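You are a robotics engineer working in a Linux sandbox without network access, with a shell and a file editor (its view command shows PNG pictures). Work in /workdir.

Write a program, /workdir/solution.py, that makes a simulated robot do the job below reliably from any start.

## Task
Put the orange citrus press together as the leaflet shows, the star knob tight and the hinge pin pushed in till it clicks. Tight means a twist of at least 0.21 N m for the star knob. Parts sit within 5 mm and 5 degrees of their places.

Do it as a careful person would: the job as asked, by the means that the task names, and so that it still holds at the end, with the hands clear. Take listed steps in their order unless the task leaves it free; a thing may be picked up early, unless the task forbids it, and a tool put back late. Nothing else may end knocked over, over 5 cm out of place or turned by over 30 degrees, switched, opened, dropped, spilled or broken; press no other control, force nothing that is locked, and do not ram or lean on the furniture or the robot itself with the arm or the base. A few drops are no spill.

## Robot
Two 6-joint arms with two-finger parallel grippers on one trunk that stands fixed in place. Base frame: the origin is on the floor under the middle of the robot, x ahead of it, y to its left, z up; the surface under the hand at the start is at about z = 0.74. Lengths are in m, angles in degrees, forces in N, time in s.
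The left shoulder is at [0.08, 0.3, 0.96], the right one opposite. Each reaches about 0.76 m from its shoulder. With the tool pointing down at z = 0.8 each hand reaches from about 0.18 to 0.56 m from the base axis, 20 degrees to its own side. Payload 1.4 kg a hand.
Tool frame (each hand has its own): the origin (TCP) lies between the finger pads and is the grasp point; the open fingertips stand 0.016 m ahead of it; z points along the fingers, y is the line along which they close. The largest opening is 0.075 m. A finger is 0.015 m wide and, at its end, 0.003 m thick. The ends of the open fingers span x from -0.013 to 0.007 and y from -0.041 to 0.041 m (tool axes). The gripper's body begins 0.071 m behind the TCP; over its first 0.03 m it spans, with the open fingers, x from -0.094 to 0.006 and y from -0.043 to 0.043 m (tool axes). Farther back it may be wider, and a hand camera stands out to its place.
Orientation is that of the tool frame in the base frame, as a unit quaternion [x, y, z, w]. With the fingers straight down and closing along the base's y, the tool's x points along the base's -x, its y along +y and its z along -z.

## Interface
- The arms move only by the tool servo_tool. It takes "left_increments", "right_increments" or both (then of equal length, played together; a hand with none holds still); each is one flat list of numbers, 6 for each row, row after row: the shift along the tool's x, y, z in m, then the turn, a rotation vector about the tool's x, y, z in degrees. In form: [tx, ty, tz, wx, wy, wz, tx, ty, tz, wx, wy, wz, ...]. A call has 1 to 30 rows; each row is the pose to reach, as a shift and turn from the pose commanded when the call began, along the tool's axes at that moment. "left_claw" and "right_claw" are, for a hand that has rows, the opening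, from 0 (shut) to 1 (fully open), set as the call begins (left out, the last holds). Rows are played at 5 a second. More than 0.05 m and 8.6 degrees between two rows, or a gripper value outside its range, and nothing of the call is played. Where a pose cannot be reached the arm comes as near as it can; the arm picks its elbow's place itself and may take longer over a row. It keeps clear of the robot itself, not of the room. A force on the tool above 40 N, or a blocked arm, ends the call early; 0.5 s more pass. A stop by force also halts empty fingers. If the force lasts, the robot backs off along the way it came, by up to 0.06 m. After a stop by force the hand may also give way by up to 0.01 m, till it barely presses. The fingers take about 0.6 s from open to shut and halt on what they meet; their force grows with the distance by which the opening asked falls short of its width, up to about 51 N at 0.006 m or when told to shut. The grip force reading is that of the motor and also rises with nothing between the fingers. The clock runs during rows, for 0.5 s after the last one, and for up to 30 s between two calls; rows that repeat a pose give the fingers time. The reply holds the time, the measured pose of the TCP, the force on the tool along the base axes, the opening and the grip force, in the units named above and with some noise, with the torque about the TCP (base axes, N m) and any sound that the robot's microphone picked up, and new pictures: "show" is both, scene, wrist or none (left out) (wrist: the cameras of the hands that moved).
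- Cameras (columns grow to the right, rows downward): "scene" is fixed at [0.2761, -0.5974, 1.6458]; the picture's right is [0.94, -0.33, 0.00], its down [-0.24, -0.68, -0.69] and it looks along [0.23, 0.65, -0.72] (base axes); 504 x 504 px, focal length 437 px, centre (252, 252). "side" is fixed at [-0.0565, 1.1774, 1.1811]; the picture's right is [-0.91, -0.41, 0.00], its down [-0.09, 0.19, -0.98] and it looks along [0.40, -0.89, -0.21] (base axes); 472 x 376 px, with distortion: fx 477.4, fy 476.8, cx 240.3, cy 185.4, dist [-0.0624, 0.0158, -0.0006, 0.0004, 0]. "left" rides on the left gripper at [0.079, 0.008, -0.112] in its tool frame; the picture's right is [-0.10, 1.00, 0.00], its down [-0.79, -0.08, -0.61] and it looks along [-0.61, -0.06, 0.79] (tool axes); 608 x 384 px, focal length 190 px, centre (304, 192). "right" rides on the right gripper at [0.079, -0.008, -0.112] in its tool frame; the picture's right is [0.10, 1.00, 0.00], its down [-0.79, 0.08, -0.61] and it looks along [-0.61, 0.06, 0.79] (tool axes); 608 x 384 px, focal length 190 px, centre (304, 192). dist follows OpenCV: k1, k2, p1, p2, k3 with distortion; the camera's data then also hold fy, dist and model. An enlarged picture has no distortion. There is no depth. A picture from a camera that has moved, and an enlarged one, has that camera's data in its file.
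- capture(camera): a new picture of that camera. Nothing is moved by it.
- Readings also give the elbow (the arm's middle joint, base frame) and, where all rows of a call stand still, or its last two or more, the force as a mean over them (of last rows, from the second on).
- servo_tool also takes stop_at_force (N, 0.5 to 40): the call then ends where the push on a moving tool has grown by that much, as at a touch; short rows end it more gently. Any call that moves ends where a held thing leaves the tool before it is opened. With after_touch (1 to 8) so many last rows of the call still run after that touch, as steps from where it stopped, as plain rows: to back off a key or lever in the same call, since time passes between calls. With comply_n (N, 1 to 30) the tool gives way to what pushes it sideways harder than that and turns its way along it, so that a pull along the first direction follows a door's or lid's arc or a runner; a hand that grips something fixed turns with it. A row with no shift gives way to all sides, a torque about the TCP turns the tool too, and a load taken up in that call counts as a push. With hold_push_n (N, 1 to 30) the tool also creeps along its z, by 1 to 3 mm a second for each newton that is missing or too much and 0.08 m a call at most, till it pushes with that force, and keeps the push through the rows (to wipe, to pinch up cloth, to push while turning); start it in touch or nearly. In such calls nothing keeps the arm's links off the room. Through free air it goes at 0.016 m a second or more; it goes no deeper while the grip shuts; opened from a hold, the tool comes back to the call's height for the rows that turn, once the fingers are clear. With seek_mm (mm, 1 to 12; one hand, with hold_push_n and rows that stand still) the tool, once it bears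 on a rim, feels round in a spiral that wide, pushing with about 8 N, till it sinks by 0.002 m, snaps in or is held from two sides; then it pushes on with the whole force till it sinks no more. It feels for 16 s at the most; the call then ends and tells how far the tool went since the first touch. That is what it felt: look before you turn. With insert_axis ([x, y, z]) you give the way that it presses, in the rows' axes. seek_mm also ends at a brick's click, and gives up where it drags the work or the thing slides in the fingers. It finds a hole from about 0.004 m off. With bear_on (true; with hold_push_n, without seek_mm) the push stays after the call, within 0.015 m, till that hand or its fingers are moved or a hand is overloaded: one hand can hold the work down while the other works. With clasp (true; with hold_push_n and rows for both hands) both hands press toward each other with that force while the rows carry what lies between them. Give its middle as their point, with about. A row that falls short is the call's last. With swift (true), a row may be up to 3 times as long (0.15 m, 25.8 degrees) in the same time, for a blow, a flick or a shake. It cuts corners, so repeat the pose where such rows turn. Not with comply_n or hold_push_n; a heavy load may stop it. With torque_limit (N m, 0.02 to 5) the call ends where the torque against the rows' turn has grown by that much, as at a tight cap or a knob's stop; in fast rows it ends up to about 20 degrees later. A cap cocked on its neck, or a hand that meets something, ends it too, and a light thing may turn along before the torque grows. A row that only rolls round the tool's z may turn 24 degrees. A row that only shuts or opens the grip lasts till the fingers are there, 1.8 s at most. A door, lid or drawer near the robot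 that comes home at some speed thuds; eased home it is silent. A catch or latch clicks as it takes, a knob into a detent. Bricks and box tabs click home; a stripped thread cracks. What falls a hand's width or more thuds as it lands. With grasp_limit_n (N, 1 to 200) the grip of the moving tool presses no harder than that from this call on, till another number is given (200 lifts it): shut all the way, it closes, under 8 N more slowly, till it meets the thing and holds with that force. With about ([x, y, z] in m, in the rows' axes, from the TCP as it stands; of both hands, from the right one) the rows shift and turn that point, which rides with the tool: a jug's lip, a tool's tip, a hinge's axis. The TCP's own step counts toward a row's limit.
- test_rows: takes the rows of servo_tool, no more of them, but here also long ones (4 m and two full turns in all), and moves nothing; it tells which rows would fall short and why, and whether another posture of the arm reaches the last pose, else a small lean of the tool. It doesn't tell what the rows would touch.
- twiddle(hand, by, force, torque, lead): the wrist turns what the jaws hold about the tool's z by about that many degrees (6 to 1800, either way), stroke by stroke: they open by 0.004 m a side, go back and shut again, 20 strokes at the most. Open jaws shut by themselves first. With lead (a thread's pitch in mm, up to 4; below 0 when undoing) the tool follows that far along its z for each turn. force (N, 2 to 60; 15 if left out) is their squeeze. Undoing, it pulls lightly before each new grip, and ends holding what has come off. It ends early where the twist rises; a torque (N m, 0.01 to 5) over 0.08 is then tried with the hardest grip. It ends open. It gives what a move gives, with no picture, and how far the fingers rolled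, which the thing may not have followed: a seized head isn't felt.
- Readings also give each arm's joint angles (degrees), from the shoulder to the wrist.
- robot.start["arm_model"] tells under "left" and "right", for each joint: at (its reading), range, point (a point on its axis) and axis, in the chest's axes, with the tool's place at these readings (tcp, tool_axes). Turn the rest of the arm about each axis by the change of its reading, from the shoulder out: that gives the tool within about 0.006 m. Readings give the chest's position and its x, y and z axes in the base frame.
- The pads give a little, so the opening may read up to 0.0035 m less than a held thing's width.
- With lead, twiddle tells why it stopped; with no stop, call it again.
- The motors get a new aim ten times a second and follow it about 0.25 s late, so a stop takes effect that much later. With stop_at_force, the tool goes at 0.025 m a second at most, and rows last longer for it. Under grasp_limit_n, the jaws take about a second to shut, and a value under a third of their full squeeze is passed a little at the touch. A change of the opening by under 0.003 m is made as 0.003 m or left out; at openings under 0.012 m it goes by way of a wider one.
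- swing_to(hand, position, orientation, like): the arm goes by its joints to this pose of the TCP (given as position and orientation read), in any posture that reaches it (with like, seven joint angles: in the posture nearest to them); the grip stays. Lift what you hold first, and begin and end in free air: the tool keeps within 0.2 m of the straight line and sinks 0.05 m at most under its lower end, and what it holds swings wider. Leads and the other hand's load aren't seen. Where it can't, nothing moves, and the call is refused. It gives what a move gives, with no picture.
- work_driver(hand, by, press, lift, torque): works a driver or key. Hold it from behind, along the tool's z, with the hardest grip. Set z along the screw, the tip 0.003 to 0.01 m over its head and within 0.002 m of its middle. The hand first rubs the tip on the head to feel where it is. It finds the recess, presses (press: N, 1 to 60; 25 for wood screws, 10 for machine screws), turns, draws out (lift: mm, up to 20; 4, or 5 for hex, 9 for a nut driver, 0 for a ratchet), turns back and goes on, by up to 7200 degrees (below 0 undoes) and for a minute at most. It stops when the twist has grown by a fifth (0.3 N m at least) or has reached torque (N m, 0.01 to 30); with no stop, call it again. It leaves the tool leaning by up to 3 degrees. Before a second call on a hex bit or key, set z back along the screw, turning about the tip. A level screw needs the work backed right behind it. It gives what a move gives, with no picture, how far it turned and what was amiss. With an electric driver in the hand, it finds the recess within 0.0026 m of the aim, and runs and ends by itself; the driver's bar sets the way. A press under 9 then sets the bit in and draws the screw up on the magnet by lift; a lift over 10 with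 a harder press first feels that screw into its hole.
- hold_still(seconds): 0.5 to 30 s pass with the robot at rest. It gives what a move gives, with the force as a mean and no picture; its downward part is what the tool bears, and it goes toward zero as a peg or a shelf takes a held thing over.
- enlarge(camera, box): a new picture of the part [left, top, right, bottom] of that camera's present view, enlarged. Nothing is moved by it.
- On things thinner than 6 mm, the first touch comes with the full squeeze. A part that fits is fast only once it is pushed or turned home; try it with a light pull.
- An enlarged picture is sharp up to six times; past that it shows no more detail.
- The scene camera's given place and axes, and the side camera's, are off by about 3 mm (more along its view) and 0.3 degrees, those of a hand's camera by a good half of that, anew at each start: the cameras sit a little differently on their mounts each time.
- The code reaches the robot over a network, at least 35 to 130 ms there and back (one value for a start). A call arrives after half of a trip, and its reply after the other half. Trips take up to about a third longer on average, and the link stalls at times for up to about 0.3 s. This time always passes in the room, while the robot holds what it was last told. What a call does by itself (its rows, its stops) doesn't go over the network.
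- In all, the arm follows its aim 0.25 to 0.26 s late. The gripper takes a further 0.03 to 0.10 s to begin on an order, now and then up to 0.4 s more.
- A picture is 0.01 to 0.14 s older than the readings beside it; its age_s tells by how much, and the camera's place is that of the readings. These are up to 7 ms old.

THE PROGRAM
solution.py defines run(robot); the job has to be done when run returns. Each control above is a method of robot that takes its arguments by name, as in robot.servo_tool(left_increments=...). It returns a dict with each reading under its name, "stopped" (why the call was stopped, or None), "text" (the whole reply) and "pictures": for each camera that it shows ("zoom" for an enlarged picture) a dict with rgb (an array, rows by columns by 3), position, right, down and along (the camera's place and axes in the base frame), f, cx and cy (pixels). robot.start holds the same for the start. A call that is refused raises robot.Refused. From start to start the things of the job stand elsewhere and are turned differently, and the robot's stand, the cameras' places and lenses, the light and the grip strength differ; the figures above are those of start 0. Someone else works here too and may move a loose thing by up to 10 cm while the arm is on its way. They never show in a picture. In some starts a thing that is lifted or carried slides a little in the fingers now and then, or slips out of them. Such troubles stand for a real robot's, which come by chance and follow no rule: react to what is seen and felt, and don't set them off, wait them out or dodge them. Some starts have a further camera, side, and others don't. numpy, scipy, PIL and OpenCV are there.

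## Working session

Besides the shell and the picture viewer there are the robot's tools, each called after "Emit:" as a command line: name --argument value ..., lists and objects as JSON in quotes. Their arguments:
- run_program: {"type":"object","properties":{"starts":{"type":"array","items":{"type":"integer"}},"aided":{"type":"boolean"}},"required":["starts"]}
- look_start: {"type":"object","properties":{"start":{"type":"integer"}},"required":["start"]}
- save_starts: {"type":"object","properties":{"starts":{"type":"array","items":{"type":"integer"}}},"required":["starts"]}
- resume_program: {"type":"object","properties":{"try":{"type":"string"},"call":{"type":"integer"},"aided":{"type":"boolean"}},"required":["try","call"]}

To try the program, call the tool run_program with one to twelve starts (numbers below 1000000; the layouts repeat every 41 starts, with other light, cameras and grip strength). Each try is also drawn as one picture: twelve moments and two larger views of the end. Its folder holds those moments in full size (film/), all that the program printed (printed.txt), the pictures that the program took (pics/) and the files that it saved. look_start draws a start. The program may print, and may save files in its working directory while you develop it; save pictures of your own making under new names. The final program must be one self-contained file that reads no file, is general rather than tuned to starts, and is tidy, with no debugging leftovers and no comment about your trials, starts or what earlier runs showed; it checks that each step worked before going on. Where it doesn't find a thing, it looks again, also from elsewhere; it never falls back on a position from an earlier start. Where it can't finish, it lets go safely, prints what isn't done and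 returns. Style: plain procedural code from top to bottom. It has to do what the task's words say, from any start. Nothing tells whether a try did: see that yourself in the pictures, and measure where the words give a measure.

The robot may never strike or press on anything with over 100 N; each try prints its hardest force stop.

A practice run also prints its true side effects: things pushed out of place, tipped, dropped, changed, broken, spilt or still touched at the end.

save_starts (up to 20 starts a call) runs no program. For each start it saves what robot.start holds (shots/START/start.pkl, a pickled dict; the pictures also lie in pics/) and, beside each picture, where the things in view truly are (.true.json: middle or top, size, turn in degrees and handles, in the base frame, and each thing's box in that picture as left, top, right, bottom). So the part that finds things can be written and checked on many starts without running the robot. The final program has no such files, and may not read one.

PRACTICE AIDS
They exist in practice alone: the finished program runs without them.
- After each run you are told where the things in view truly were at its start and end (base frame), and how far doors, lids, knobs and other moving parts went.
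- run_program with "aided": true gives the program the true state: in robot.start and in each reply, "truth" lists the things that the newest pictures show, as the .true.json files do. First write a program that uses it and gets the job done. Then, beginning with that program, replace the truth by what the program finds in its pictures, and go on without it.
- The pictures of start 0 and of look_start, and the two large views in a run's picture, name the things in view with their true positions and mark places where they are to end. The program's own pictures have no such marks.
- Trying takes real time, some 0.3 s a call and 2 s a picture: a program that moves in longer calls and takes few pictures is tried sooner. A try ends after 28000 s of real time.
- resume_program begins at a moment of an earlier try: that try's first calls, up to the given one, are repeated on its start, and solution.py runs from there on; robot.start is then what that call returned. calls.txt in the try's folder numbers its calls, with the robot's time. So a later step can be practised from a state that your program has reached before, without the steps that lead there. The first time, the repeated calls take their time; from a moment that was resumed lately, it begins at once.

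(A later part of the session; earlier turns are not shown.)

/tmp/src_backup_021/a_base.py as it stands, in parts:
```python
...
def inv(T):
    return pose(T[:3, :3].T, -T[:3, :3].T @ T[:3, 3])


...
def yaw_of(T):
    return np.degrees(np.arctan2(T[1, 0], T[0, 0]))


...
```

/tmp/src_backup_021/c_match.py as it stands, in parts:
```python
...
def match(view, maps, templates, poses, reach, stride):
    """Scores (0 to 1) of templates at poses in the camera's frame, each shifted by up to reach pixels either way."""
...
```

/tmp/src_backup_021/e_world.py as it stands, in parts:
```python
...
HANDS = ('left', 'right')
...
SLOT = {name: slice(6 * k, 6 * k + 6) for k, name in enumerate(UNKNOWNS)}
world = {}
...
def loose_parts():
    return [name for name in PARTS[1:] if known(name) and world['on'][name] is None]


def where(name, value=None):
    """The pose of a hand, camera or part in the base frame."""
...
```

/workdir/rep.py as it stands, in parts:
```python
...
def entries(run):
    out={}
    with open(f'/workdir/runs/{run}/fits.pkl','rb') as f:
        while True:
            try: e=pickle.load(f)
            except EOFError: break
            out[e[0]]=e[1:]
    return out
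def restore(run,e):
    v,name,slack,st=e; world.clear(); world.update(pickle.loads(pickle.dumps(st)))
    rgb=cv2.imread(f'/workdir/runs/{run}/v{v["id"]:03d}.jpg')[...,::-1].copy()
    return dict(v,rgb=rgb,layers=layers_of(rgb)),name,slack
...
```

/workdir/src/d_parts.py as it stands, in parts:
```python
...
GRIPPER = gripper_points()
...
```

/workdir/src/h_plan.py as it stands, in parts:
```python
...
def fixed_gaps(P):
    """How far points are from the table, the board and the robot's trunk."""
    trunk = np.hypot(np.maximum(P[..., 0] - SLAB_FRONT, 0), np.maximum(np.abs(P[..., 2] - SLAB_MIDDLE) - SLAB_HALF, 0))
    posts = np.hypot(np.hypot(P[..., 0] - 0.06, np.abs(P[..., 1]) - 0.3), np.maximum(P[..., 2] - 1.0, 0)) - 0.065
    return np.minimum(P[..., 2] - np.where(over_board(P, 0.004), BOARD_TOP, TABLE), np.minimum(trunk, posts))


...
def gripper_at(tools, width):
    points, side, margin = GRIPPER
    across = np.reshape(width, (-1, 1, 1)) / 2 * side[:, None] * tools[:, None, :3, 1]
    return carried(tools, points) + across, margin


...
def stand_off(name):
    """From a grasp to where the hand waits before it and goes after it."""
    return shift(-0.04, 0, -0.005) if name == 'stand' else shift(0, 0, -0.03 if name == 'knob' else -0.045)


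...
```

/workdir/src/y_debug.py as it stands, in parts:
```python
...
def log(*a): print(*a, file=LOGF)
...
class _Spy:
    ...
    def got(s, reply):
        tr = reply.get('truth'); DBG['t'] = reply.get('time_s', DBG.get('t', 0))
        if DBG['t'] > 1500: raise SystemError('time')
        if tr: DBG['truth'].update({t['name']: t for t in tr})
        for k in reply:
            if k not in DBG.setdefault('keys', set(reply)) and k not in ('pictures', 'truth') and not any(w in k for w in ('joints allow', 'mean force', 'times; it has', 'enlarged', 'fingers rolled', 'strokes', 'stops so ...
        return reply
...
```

View /tmp/m.png

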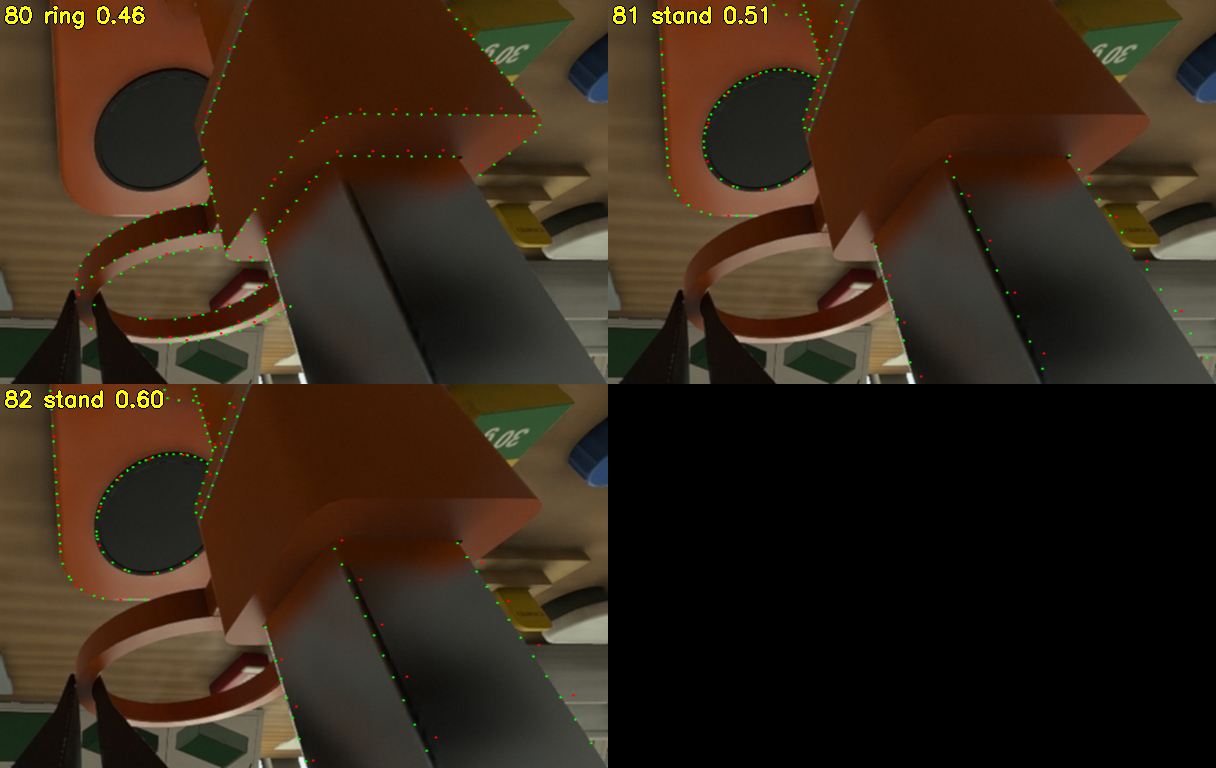

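```bash
cd /workdir && cat > lg.sh <<'E'
#!/bin/bash
# lg.sh RUN FROM TO : compact log between calls
python3 - "$@" <<'P'
import sys,re
run,a,b=sys.argv[1],int(sys.argv[2]),int(sys.argv[3]); c=0; L=open(f'/workdir/runs/{run}/log.txt').read().split('\n'); fits={}; sm=0
for l in L:
    m=re.search(r'#(\d+)',l)
    if m: c=int(m[1])
    if not a<=c<=b: continue
    l=re.sub(r' +',' ',l).replace('[ ','[').replace('stopped in row','STOP').strip()
    if re.match(r'm\d+ ',l):
        fits[l.split()[0]]=l
        if ' NO ' in l: print(' '.join(l.split()[:10]))
        continue
    if l.startswith('learn'):
        f=fits.get(l.split()[1],'').split(' d[')[0].split(); l=' '.join(f[:2]+f[3:4]+f[5:7]+l.split()[2:])
        if len(sys.argv)>4: l=re.sub(r'err \[.*\] ','',l)
    if re.match(r'#\d+ s . n[12] off',l) and len(sys.argv)>4: continue
    print(l[:130])
P
E
chmod +x lg.sh; ./lg.sh 021_start1 362 410 q
```

```text
m265 #362 lever sc0.57 ev29 off 42.0 0.5 0.2
m267 #362 head sc0.56 ev8 off 0.8 0.4 1.5
#365 s l n5 12 off [-1.9 1. 0. ] 0.2 F[3 -2 -1] w11.1
line_up(left lever . 0.024) #365
m268 #366 lever sc0.51 ev23 off 25.1 1.8 0.2
m270 #366 head sc0.56 ev6 off 0.8 0.4 1.5
m271 #370 lever sc0.53 ev24 off 23.9 0.8 0.3
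m273 #370 l head NO sc0.49 ev4 su4 co0.91 len84
m274 #370 head sc0.53 ev7 off 0.8 0.3 1.5
slide_in(left lever .) #374
wiggle_in(left lever . 0.023 0.012 0.0015) #374
#375 s l n30 16 off [-2.8 -0.4 4.6] 0.3 F[-1 1 5] w11.1
m276 #376 lever~ sc0.52 ev20 off 20.8 2.7 3.5
m277 #376 head sc0.63 ev4 off 0.8 0.3 1.5
#377 s l n2 on off [-1.5 -0.8 1. ] 0.3 F[5 -2 1] w11.1
line_up(left lever . 0.024) #378
m278 #379 lever sc0.49 ev20 off 23.1 4.5 3.5
m280 #379 head sc0.62 ev4 off 0.8 0.3 1.5
#380 s l n4 off [-1.2 -0.1 0.3] 0.8 F[-2 2 -4] w11.1
m281 #382 lever sc0.58 ev26 off 24.0 0.9 0.6
m283 #382 head sc0.58 ev7 off 0.8 0.3 1.5
wiggle_in(left lever . 0.023 0.012 0.002) #384
#385 s l n30 16 off [-1.6 1.2 2.1] 0.6 F[2 -1 6] w11.1
m285 #386 lever~ sc0.55 ev20 off 20.5 1.5 5.1
m286 #386 head sc0.72 ev7 off 0.8 0.3 1.5
#387 s l n1 on off [-0.1 0.1 0.4] 0.1 F[4 -1 2] w11.1
line_up(left lever . 0.024) #388
m287 #389 lever sc0.52 ev21 off 23.0 1.1 5.1
m289 #389 head sc0.75 ev7 off 0.8 0.3 1.4
#390 s l n5 off [-1.4 0.8 -0.8] 1.2 F[4 -1 0] w11.1
m290 #393 lever sc0.63 ev28 off 23.7 0.6 0.5
m292 #393 head sc0.69 ev7 off 0.8 0.3 1.4
wiggle_in(left lever . 0.023 0.012 0.003) #393
#394 s l n30 16 off [0.4 -0.6 2.2] 0.7 F[-3 1 -2] w11.1
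m293 #395 lever sc0.58 ev22 off 13.6 0.8 0.6
m295 #395 head sc0.73 ev6 off 0.8 0.3 1.4
#396 s l n6 14 off [-0.4 -0.1 0.2] 0.3 F[0 -1 0] w11.1
m296 #397 lever sc0.50 ev10 off 0.1 0.7 0.4
m298 #397 l head NO sc0.00 ev-0 su0 co0.00 len0
m299 #397 l head NO sc0.54 ev1 su1 co1.00 len21
TROUBLE the stand is not where it was
recover() #397
#398 s l n1 on off [0. 0.1 -0.1] 0.1 F[-2 0 0] w11.1
#399 s l n5 off [0.3 -0.6 -2.3] 0.2 F[0 -1 -4] w11.1
find_in_hand(left lever) #399
m302 #400 l lever NO sc0.29 ev9 su1 co0.69 len254
m303 #400 l lever NO sc0.25 ev3 su6 co0.80 len310
m304 #400 l lever NO sc0.22 ev3 su2 co0.71 len236
m305 #400 l lever NO sc0.30 ev8 su2 co0.84 len279
m306 #400 l lever NO sc0.21 ev-5 su9 co0.51 len224
m307 #400 l lever NO sc0.29 ev4 su3 co0.83 len144
m308 #400 l lever NO sc0.11 ev-3 su1 co0.51 len226
m300 #400 lever sc0.47 ev24 err [1.6 -0. -1.3]
next_step() #400
survey(lever) #400
#401 s l n16 off [-0.9 -1.5 -1.7] 0.8 F[1 1 -3] w11.1
#402 s l n15 on off [0.4 0.8 -1.6] 0.5 F[-1 1 0] w11.1
find(scene . stand . 0.3) #404
m310 #405 s stand NO sc0.10 ev-8 su0 co0.36 len938
m309 #405 stand sc0.69 ev79 err [-1.5 -1.1 0.1]
next_step() #405
bring(left lever .) #405
#406 s l n16 off [-1.3 -5.4 0.2] 1.2 F[-3 -2 -4] w11.1
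#407 s l n15 on off [-3.2 -1.6 2.1] 0.7 F[-1 1 -1] w11.1
line_up(left lever . 0.043) #407
m311 #408 lever sc0.59 ev30 off 51.0 3.6 0.6
m313 #408 l head NO sc0.42 ev4 su3 co0.47 len102
m314 #408 l head NO sc0.41 ev6 su1 co0.47 len106
TROUBLE the stand is not where it was
recover() #408
#409 s l n2 on off [-0.9 -2.9 2. ] 0.3 F[-1 1 -3] w11.1
#410 s l n5 off [-1.2 0.9 0.5] 0.1 F[-2 3 -4] w11.1
find_in_hand(left lever) #410
```

```bash
cd /workdir && python3 rep.py 021_start1 270 276 283 285 298 313
```

```text
021_start1 270 head sc0.55 ev7 su1 co0.70 len81 [ 0.5  0.2 -0. ] [-0.   0.1  0.3]
021_start1 276 lever sc0.48 ev18 su1 co0.71 len234 [0.  0.2 4.7] [-0.6  3.4 -0. ]
021_start1 283 head sc0.56 ev5 su2 co0.67 len64 [-0.  -0.2 -0.7] [-0.1  0.1 -0.3]
021_start1 285 lever sc0.53 ev20 su2 co0.77 len223 [ 0.5 -0.2  5.5] [ 0.5  4.2 -0. ]
021_start1 298 head sc0.00 ev-0 su0 co0.00 len0 [0. 0. 0.] [0. 0. 0.]
021_start1 313 head sc0.37 ev3 su3 co0.47 len103 [ 3.6  1.  -1. ] [-0.2 -0.3 -0.2]
```

View /tmp/m.png

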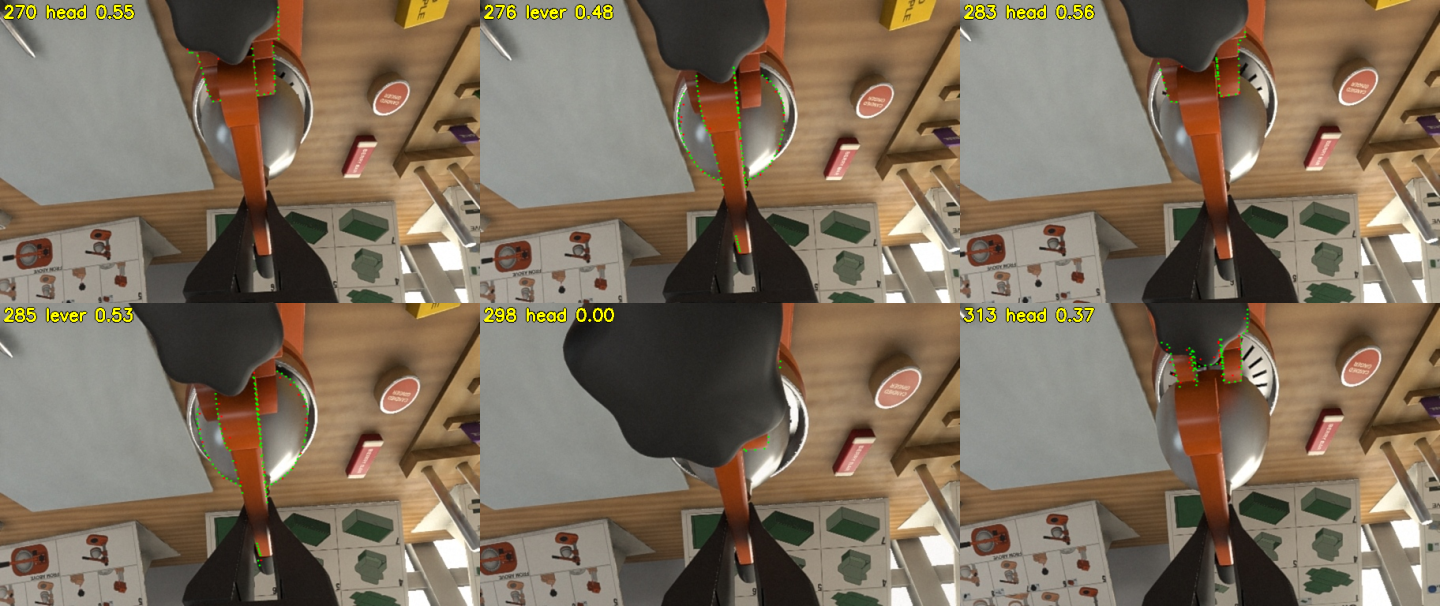

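```bash
cd /workdir && ./lg.sh 021_start5 180 189 | cut -c1-200; grep -A3 "^take(left knob" runs/021_start5/log.txt | grep stopped | head -2 | cut -c1-420; ./lg.sh 021_start14 358 364;  ./lg.sh 021_start12 215 221; ./lg.sh 021_start35 236 250
```

```text
m168 #180 ring sc0.68 ev22 err [6.6 -2.9 -0.7] off 0.4 0.6 0.9
m169 #180 stand sc0.59 ev26 err [6. -3.1 -0.3]
m170 #180 head sc0.72 ev27 err [7.3 -4.1 -0.8] off -0.8 0.5 0.9
next_step() #180
take(left knob lean0 w30) #180
#181 s l n17 w=50 off [0.7 0.9 2.4] 0.4 F[-1 0 2] w50.4
m172 #182 l knob NO sc0.00 ev-4 su0 co0.00 len101
m173 #182 l knob~ NO sc0.00 ev-4 su0 co0.00 len101
TROUBLE the star knob is not where it was
recover() #182
#183 s l n3 on w=50 200 off [0.7 1. 2.4] 0.4 F[-1 1 2] w50.4
#184 s l n6 off [0.6 -0.7 -3.8] 0.1 F[1 0 -1] w50.4
next_step() #184
survey(knob) #184
#185 s l n18 off [1.3 1.3 -1.3] 0.6 F[4 0 2] w50.4
#186 s l n17 on off [-3.3 -1.3 1.9] 0.5 F[0 -2 -2] w50.4
find(scene . knob . 0.3) #188
m179 #189 s knob NO sc0.28 ev2 su1 co0.96 len103
m174 #189 knob sc0.83 ev17 err [1.8 -2.3 1.8]
next_step() #189
take(left knob lean0 w30) #189
m288 #358 head sc0.71 ev6 err [1.8 2.2 -0.1] off -0.3 0.1 0.7
m289 #358 lever sc0.43 ev25 err [1.6 2.1 -1.2] off 0.1 0.7 1.8
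next_step() #358
take(right pin lean0 w22) #358
#359 s l n23 off [-4.2 -2.6 2.1] 0.8 F[-2 2 1] w23.0
#360 s r n27 w=42 off [-0.8 -0.8 1.2] 0.4 F[1 0 0] w41.7
m291 #361 r pin NO sc0.19 ev-3 su4 co0.42 len143
m292 #361 r pin~ NO sc0.19 ev0 su1 co0.42 len142
TROUBLE the hinge pin is not where it was
recover() #361
#362 s r n3 on w=42 200 off [-0.8 -0.9 1.1] 0.4 F[0 -2 1] w41.7
#363 s r n6 off [-0.2 0.5 -1.8] 0.2 F[1 0 -1] w41.7
next_step() #363
survey(pin) #363
#364 s r n26 off [-2.2 0.9 -0.1] 0.3 F[-1 -1 -1] w41.7
m192 #215 ring sc0.65 ev22 err [-2.4 2.5 0.4] off 1.2 0.4 0.9
m193 #215 l stand NO sc0.60 ev20 su3 co0.51 len199
m194 #215 head sc0.75 ev27 err [-3.1 2.6 0.4] off 0.6 0.1 1.2
next_step() #215
take(right knob lean40 w32) #215
#216 s l n22 off [-3.6 -1.3 0.7] 0.6 F[1 2 1] w44.6
#217 s r n26 w=52 off [1.1 0.9 3.7] 0.4 F[0 0 2] w51.5
m196 #218 r knob NO sc0.13 ev-5 su4 co0.82 len101
m197 #218 r knob~ NO sc0.22 ev-1 su3 co0.90 len102
TROUBLE the star knob is not where it was
recover() #218
#219 s r n3 on w=52 200 off [1. 0.8 3.6] 0.4 F[0 0 2] w51.5
#220 s r n6 off [-0. 0.6 -2.7] 0.1 F[0 -1 -1] w51.5
next_step() #220
survey(knob) #220
#221 s r n24 off [-1.4 -0.7 0. ] 0.4 F[0 0 -2] w51.5
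m210 #236 ring sc0.66 ev21 err [0.3 2.1 -0.1] off 0.7 0.5 1.1
m211 #236 stand sc0.66 ev33 err [-1.2 1.9 0.1]
m212 #236 head sc0.78 ev30 err [-0.6 2.4 -0.4] off -0.6 0.3 0.6
next_step() #236
take(right knob lean130 w32) #236
#237 s l n22 off [-2.6 -2.2 1.4] 0.7 F[0 -2 -1] w44.4
#238 s r n22 w=52 off [-0.4 2.2 2.3] 0.8 F[2 0 0] w51.7
m214 #239 r knob NO sc0.47 ev-6 su14 co0.66 len104
m215 #239 knob~ sc0.57 ev7 err [-5.3 1.7 0.4]
#240 s r n5 off [1.2 -0.7 -2.3] 0.4 F[0 1 -1] w51.7
m216 #241 knob sc0.54 ev7 err [-4.9 1.5 1.3]
#242 s r n3 off [-0.2 0.2 0. ] 0.3 F[1 -1 0] w51.7
m218 #243 knob sc0.54 ev8 err [-4.7 1.6 1.4]
#244 s r n5 20 off [1.6 0.4 7.7] 0.8 F[6 -4 17] w51.3
#245 s r n3 off [-9.1 4. 13. ] 3.8 F[10 -2 28] w51.3
#246 s r n4 off [-8.8 3. 10.9] 4.0 F[6 0 30] w51.3
#247 s r n4 off [-7.8 1.8 10. ] 3.6 F[3 1 32] w51.5
#248 s r n3 on w=0 200 off [-12.5 -2.6 13.1] 4.5 F[3 5 22] w0.0
#249 s r n3 on w=52 200 off [-11.2 -17. 21.7] 8.0 F[2 -6 34] w50.1
#250 s r n5 off [14. 3.6 -28.1] 8.1 F[-2 -1 4] w51.3
TROUBLE the star knob is not where it was
recover() #250
```

```bash
cd /workdir && python3 rep.py 021_start5 173 021_start14 292 021_start12 197 021_start35 215 218 021_start31 $(grep -A8 "^take(left knob" runs/021_start31/log.txt | grep -o "^  m[0-9]* .*knob~" | head -1 | grep -o "[0-9]*" | head -1)
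```

```text
021_start5 173 knob sc0.00 ev-4 su0 co0.00 len101 [0. 0. 0.] [0. 0. 0.]
021_start14 292 pin sc0.19 ev0 su1 co0.42 len143 [ 5.3  3.1 -0.3] [-0.4  1.6  0.8]
021_start12 197 knob sc0.22 ev-2 su3 co0.90 len102 [-2.1 -4.6 -4.6] [5.5 2.3 7. ]
021_start35 215 knob sc0.57 ev7 su4 co0.64 len99 [-2.8  0.9  4.9] [0.3 7.5 2.4]
021_start35 218 knob sc0.55 ev8 su2 co0.67 len102 [ 0.  -0.2 -0.2] [0.3 0.1 1.8]
021_start31 190 knob sc0.77 ev14 su2 co0.71 len102 [-0.4  3.9 -4.5] [-0.9  0.  -0.2]
```

View /tmp/m.png

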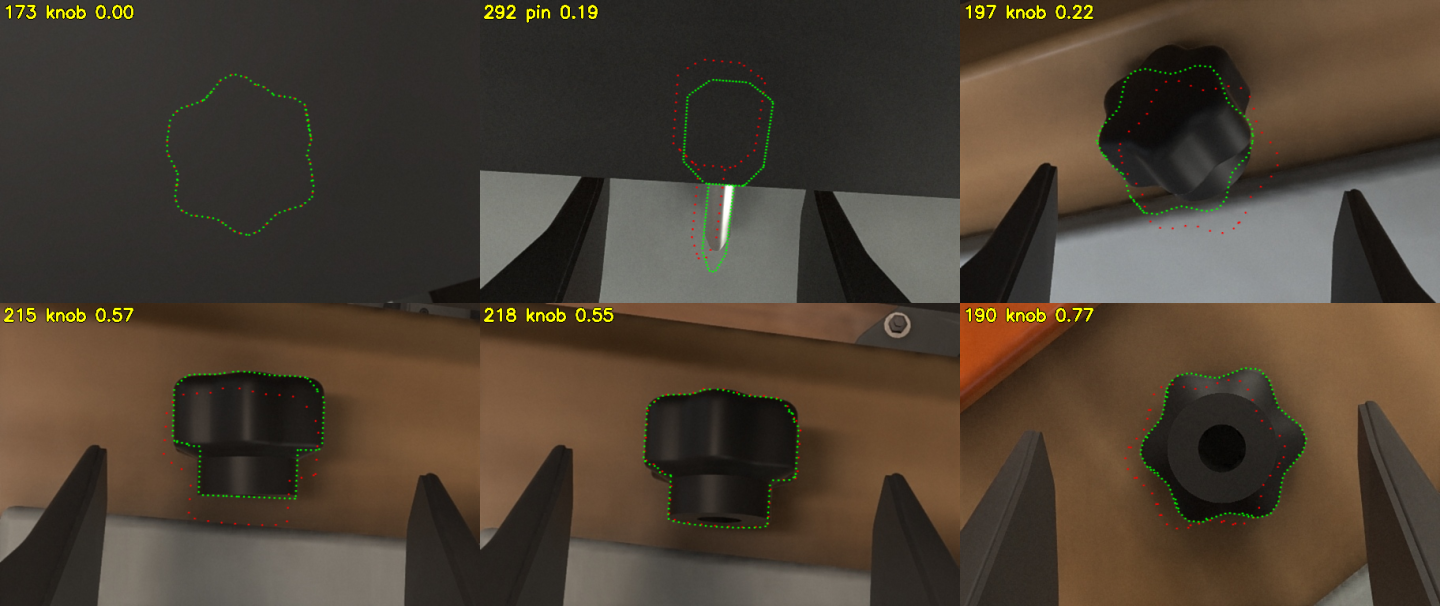

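```bash
cd /workdir && python3 - <<'E'
from rep import *
E=entries('021_start35'); v,name,slack=restore('021_start35',E[218])
print({h:np.degrees(world['value'][h+' joints']).round(1) for h in HANDS}, np.degrees(np.sqrt(np.diag(world['P'])[SLOT['right joints']])).round(1))
print('board',where('board')[:3,3],yaw_of(where('board')),'knob',where('knob')[:3,2:].T)
G=world['tried'][-1][2]
tool=where('right')@inv(stand_off('knob')); print(tool[:3], world['joints']['right'])
P,m=gripper_at(tool[None],.0515); P=P[0]; f=fixed_gaps(P)
for k in np.argsort(f)[[0,5,10,20,40]]: print(1000*GRIPPER[0][k],P[k],1000*f[k])
print({n:where(n)[:3,3] for n in loose_parts()})
E
sed -n '244,250p' runs/021_start35/calls.txt | cut -c1-200; ls runs/021_start35/film; ./lg.sh 021_start31 188 260 q | grep -v "^m.* s \|find(" | head -70
```

```text
{'left': array([ 0.6,  0. , -0.1,  1.2, -0.2, -1.8]), 'right': array([-0.3,  0.4,  0.3, -0.4, -1.9, -2.2])} [0.2 0.3 0.5 0.5 0.4 0.4]
board [ 0.344 -0.152  0.74 ] 1.5440606182752155 knob [[-0.995 -0.085  0.051]
 [ 0.19  -0.287  0.755]]
[[-0.732 -0.089 -0.676  0.177]
 [-0.002  0.992 -0.128 -0.286]
 [ 0.682 -0.093 -0.726  0.769]] [  8.134  43.68  117.725  61.819   3.923   7.835]
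[-95.  44. -47.] [ 0.275 -0.236  0.734] -14.651219577803133
[-87.812  25.    -55.739] [ 0.275 -0.229  0.745] -4.034047352550751
[-79.101   6.186 -46.316] [ 0.264 -0.249  0.746] -3.1931786402158435
[-40.469   4.066 -13.469] [ 0.213 -0.255  0.748] -0.5071309505620958
[-40.469  -4.066 -13.469] [ 0.219 -0.314  0.754] 5.01441734073349
{'knob': array([ 0.19 , -0.287,  0.755]), 'lever': array([0.482, 0.078, 0.804]), 'pin': array([ 0.221, -0.109,  0.758])}
244 348.9 s servo_tool
245 350.2 s servo_tool
246 351.6 s servo_tool
247 353.0 s servo_tool
248 354.6 s servo_tool
249 356.3 s servo_tool
250 358.0 s servo_tool
00_0s.png
01_22s.png
02_47s.png
03_65s.png
04_85s.png
05_109s.png
06_130s.png
07_174s.png
08_208s.png
09_245s.png
10_337s.png
11_383s.png
m185 #188 ring sc0.62 ev15 off -0.6 1.2 1.0
m186 #188 stand sc0.74 ev41 err [0.7 1.7 -0. ]
m187 #188 head sc0.67 ev27 off -0.0 0.5 0.7
next_step() #188
take(left knob lean150 w32) #188
#189 s l n23 w=52 off [-0.4 -2.1 2.5] 0.5 F[-2 1 1] w51.4
m189 #190 knob sc0.76 ev10 err [3.6 4.2 5. ]
m191 #192 knob sc0.76 ev12 err [3.6 4.4 5.1]
#193 s l n5 20 off [0. 0.8 0.3] 0.3 F[-3 3 2] w51.4
#195 s l n3 on w=0 200 off [1.3 1.5 1.1] 0.4 F[-1 2 0] w17.8
#196 s l n3 on w=52 200 off [2.1 1.1 1.2] 0.6 F[-1 0 1] w51.7
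#197 s l n5 off [0. 1.3 -2.8] 0.4 F[1 0 -2] w51.7
TROUBLE the star knob is not where it was
recover() #197
#198 s l n3 on w=52 200 off [0.1 1.2 -2.8] 0.4 F[0 0 -2] w51.7
#199 s l n6 off [0. -0. 0.] 0.0 F[2 -1 -2] w51.7
next_step() #199
survey(knob) #199
#200 s l n22 off [-0.4 0.6 0.7] 0.5 F[2 1 2] w51.7
#201 s l n22 on off [-2. -3.3 2. ] 0.7 F[0 -1 -1] w51.7
#206 s l n26 off [0.9 1.9 -1. ] 0.2 F[3 -1 3] w51.7
m201 #208 l knob NO sc0.20 ev1 su0 co0.98 len116
m200 #208 knob sc0.63 ev13 err [-2.1 4.1 1.9]
#209 s l n26 off [-0.5 -1.8 -1.3] 0.2 F[2 -2 -2] w51.7
next_step() #209
take(left knob lean150 w32) #209
#210 s l n22 w=52 off [-2.1 0.3 -0.8] 0.6 F[-2 -1 -1] w51.7
#211 s l n21 on w=52 off [0.3 2.8 -0.9] 0.6 F[-2 3 0] w51.7
m207 #212 knob sc0.77 ev9 err [3.6 2. 2.8]
m209 #214 knob sc0.76 ev14 err [3.6 2. 3. ]
#215 s l n5 20 off [1.4 -1.6 2.2] 0.5 F[-2 1 1] w51.7
#218 s l n3 on w=0 200 off [1.1 1.3 1.5] 1.2 F[1 -1 1] w17.6
#219 s l n3 on w=52 200 off [0.8 1.1 1.2] 1.0 F[-1 2 0] w51.7
#220 s l n5 off [-0. 0.6 -2.6] 0.5 F[1 0 -2] w51.7
TROUBLE the star knob is not where it was
recover() #220
#221 s l n3 on w=52 200 off [0.1 0.5 -2.6] 0.5 F[1 -1 -2] w51.7
#222 s l n6 off [0.6 -0.1 -0.6] 0.1 F[2 -2 -2] w51.7
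next_step() #222
survey(knob) #222
#223 s l n22 off [-1.1 1.7 -0.4] 0.3 F[2 1 0] w51.7
#224 s l n22 on off [-2.4 -2.6 0.1] 0.7 F[-1 3 1] w51.7
#229 s l n26 off [1.7 4.7 0.5] 0.3 F[0 0 0] w51.7
m220 #231 l knob NO sc0.32 ev3 su2 co0.95 len116
m222 #231 l knob NO sc0.30 ev3 su1 co0.93 len118
m218 #231 knob sc0.66 ev14 err [-0.6 3.7 0.7]
#232 s l n26 off [1.5 -3.7 -1.4] 0.3 F[0 2 1] w51.7
next_step() #232
take(right knob lean140 w32) #232
#233 s r n21 w=52 off [-1.6 1.3 0.4] 0.2 F[-6 3 -1] w51.8
#234 s r n20 on w=52 off [-1.8 -0.2 1.2] 0.3 F[-6 -5 1] w51.8
m226 #235 knob~ sc0.67 ev11 err [6.4 0. 0.7]
m227 #237 knob sc0.63 ev12 err [6.7 -0.5 0.5]
#238 s r n5 20 off [-1. -1.3 0.6] 0.6 F[1 1 1] w51.8
#242 s r n3 on w=0 200 off [2.2 2.6 3.8] 0.8 F[-2 -2 2] w26.6
EXTRA right hand out of reach, approached as far as the arm can row 1 (row 1: the arm can't take that pose from this posture; shor
#243 s r n2 on off [0.2 0.2 0.3] 0.1 F[0 -1 1] w26.6
m229 #245 knob sc0.69 ev9 err [1.4 -2.7 4.6]
put_down(right knob . .) #245
#246 s r n17 off [-1.5 -2.7 -2.9] 0.8 F[2 1 -1] w26.6
#247 s r n16 on off [-1.4 -1.2 -0.2] 0.5 F[4 0 -3] w26.6
m231 #248 knob sc0.80 ev13 err [6.3 1.6 2.4]
#249 s r n4 off [0.8 -3.4 0.1] 0.4 F[-3 0 1] w26.6
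#251 s r n5 12 off [-0.3 4.3 4. ] 2.0 F[3 -1 2] w26.6
#252 s r n3 on off [-0.1 1.4 0.3] 0.7 F[1 0 1] w26.6
#253 s r n3 on w=39 200 off [-0.5 1.7 0.3] 0.7 F[-1 -1 0] w38.6
#254 s r n5 off [0.4 1.8 -0.9] 0.5 F[1 1 -2] w38.6
m233 #255 r knob NO sc0.64 ev-4 su15 co0.86 len91
m234 #255 r knob~ NO sc0.66 ev2 su9 co0.91 len89
TROUBLE the star knob is not where it was
```

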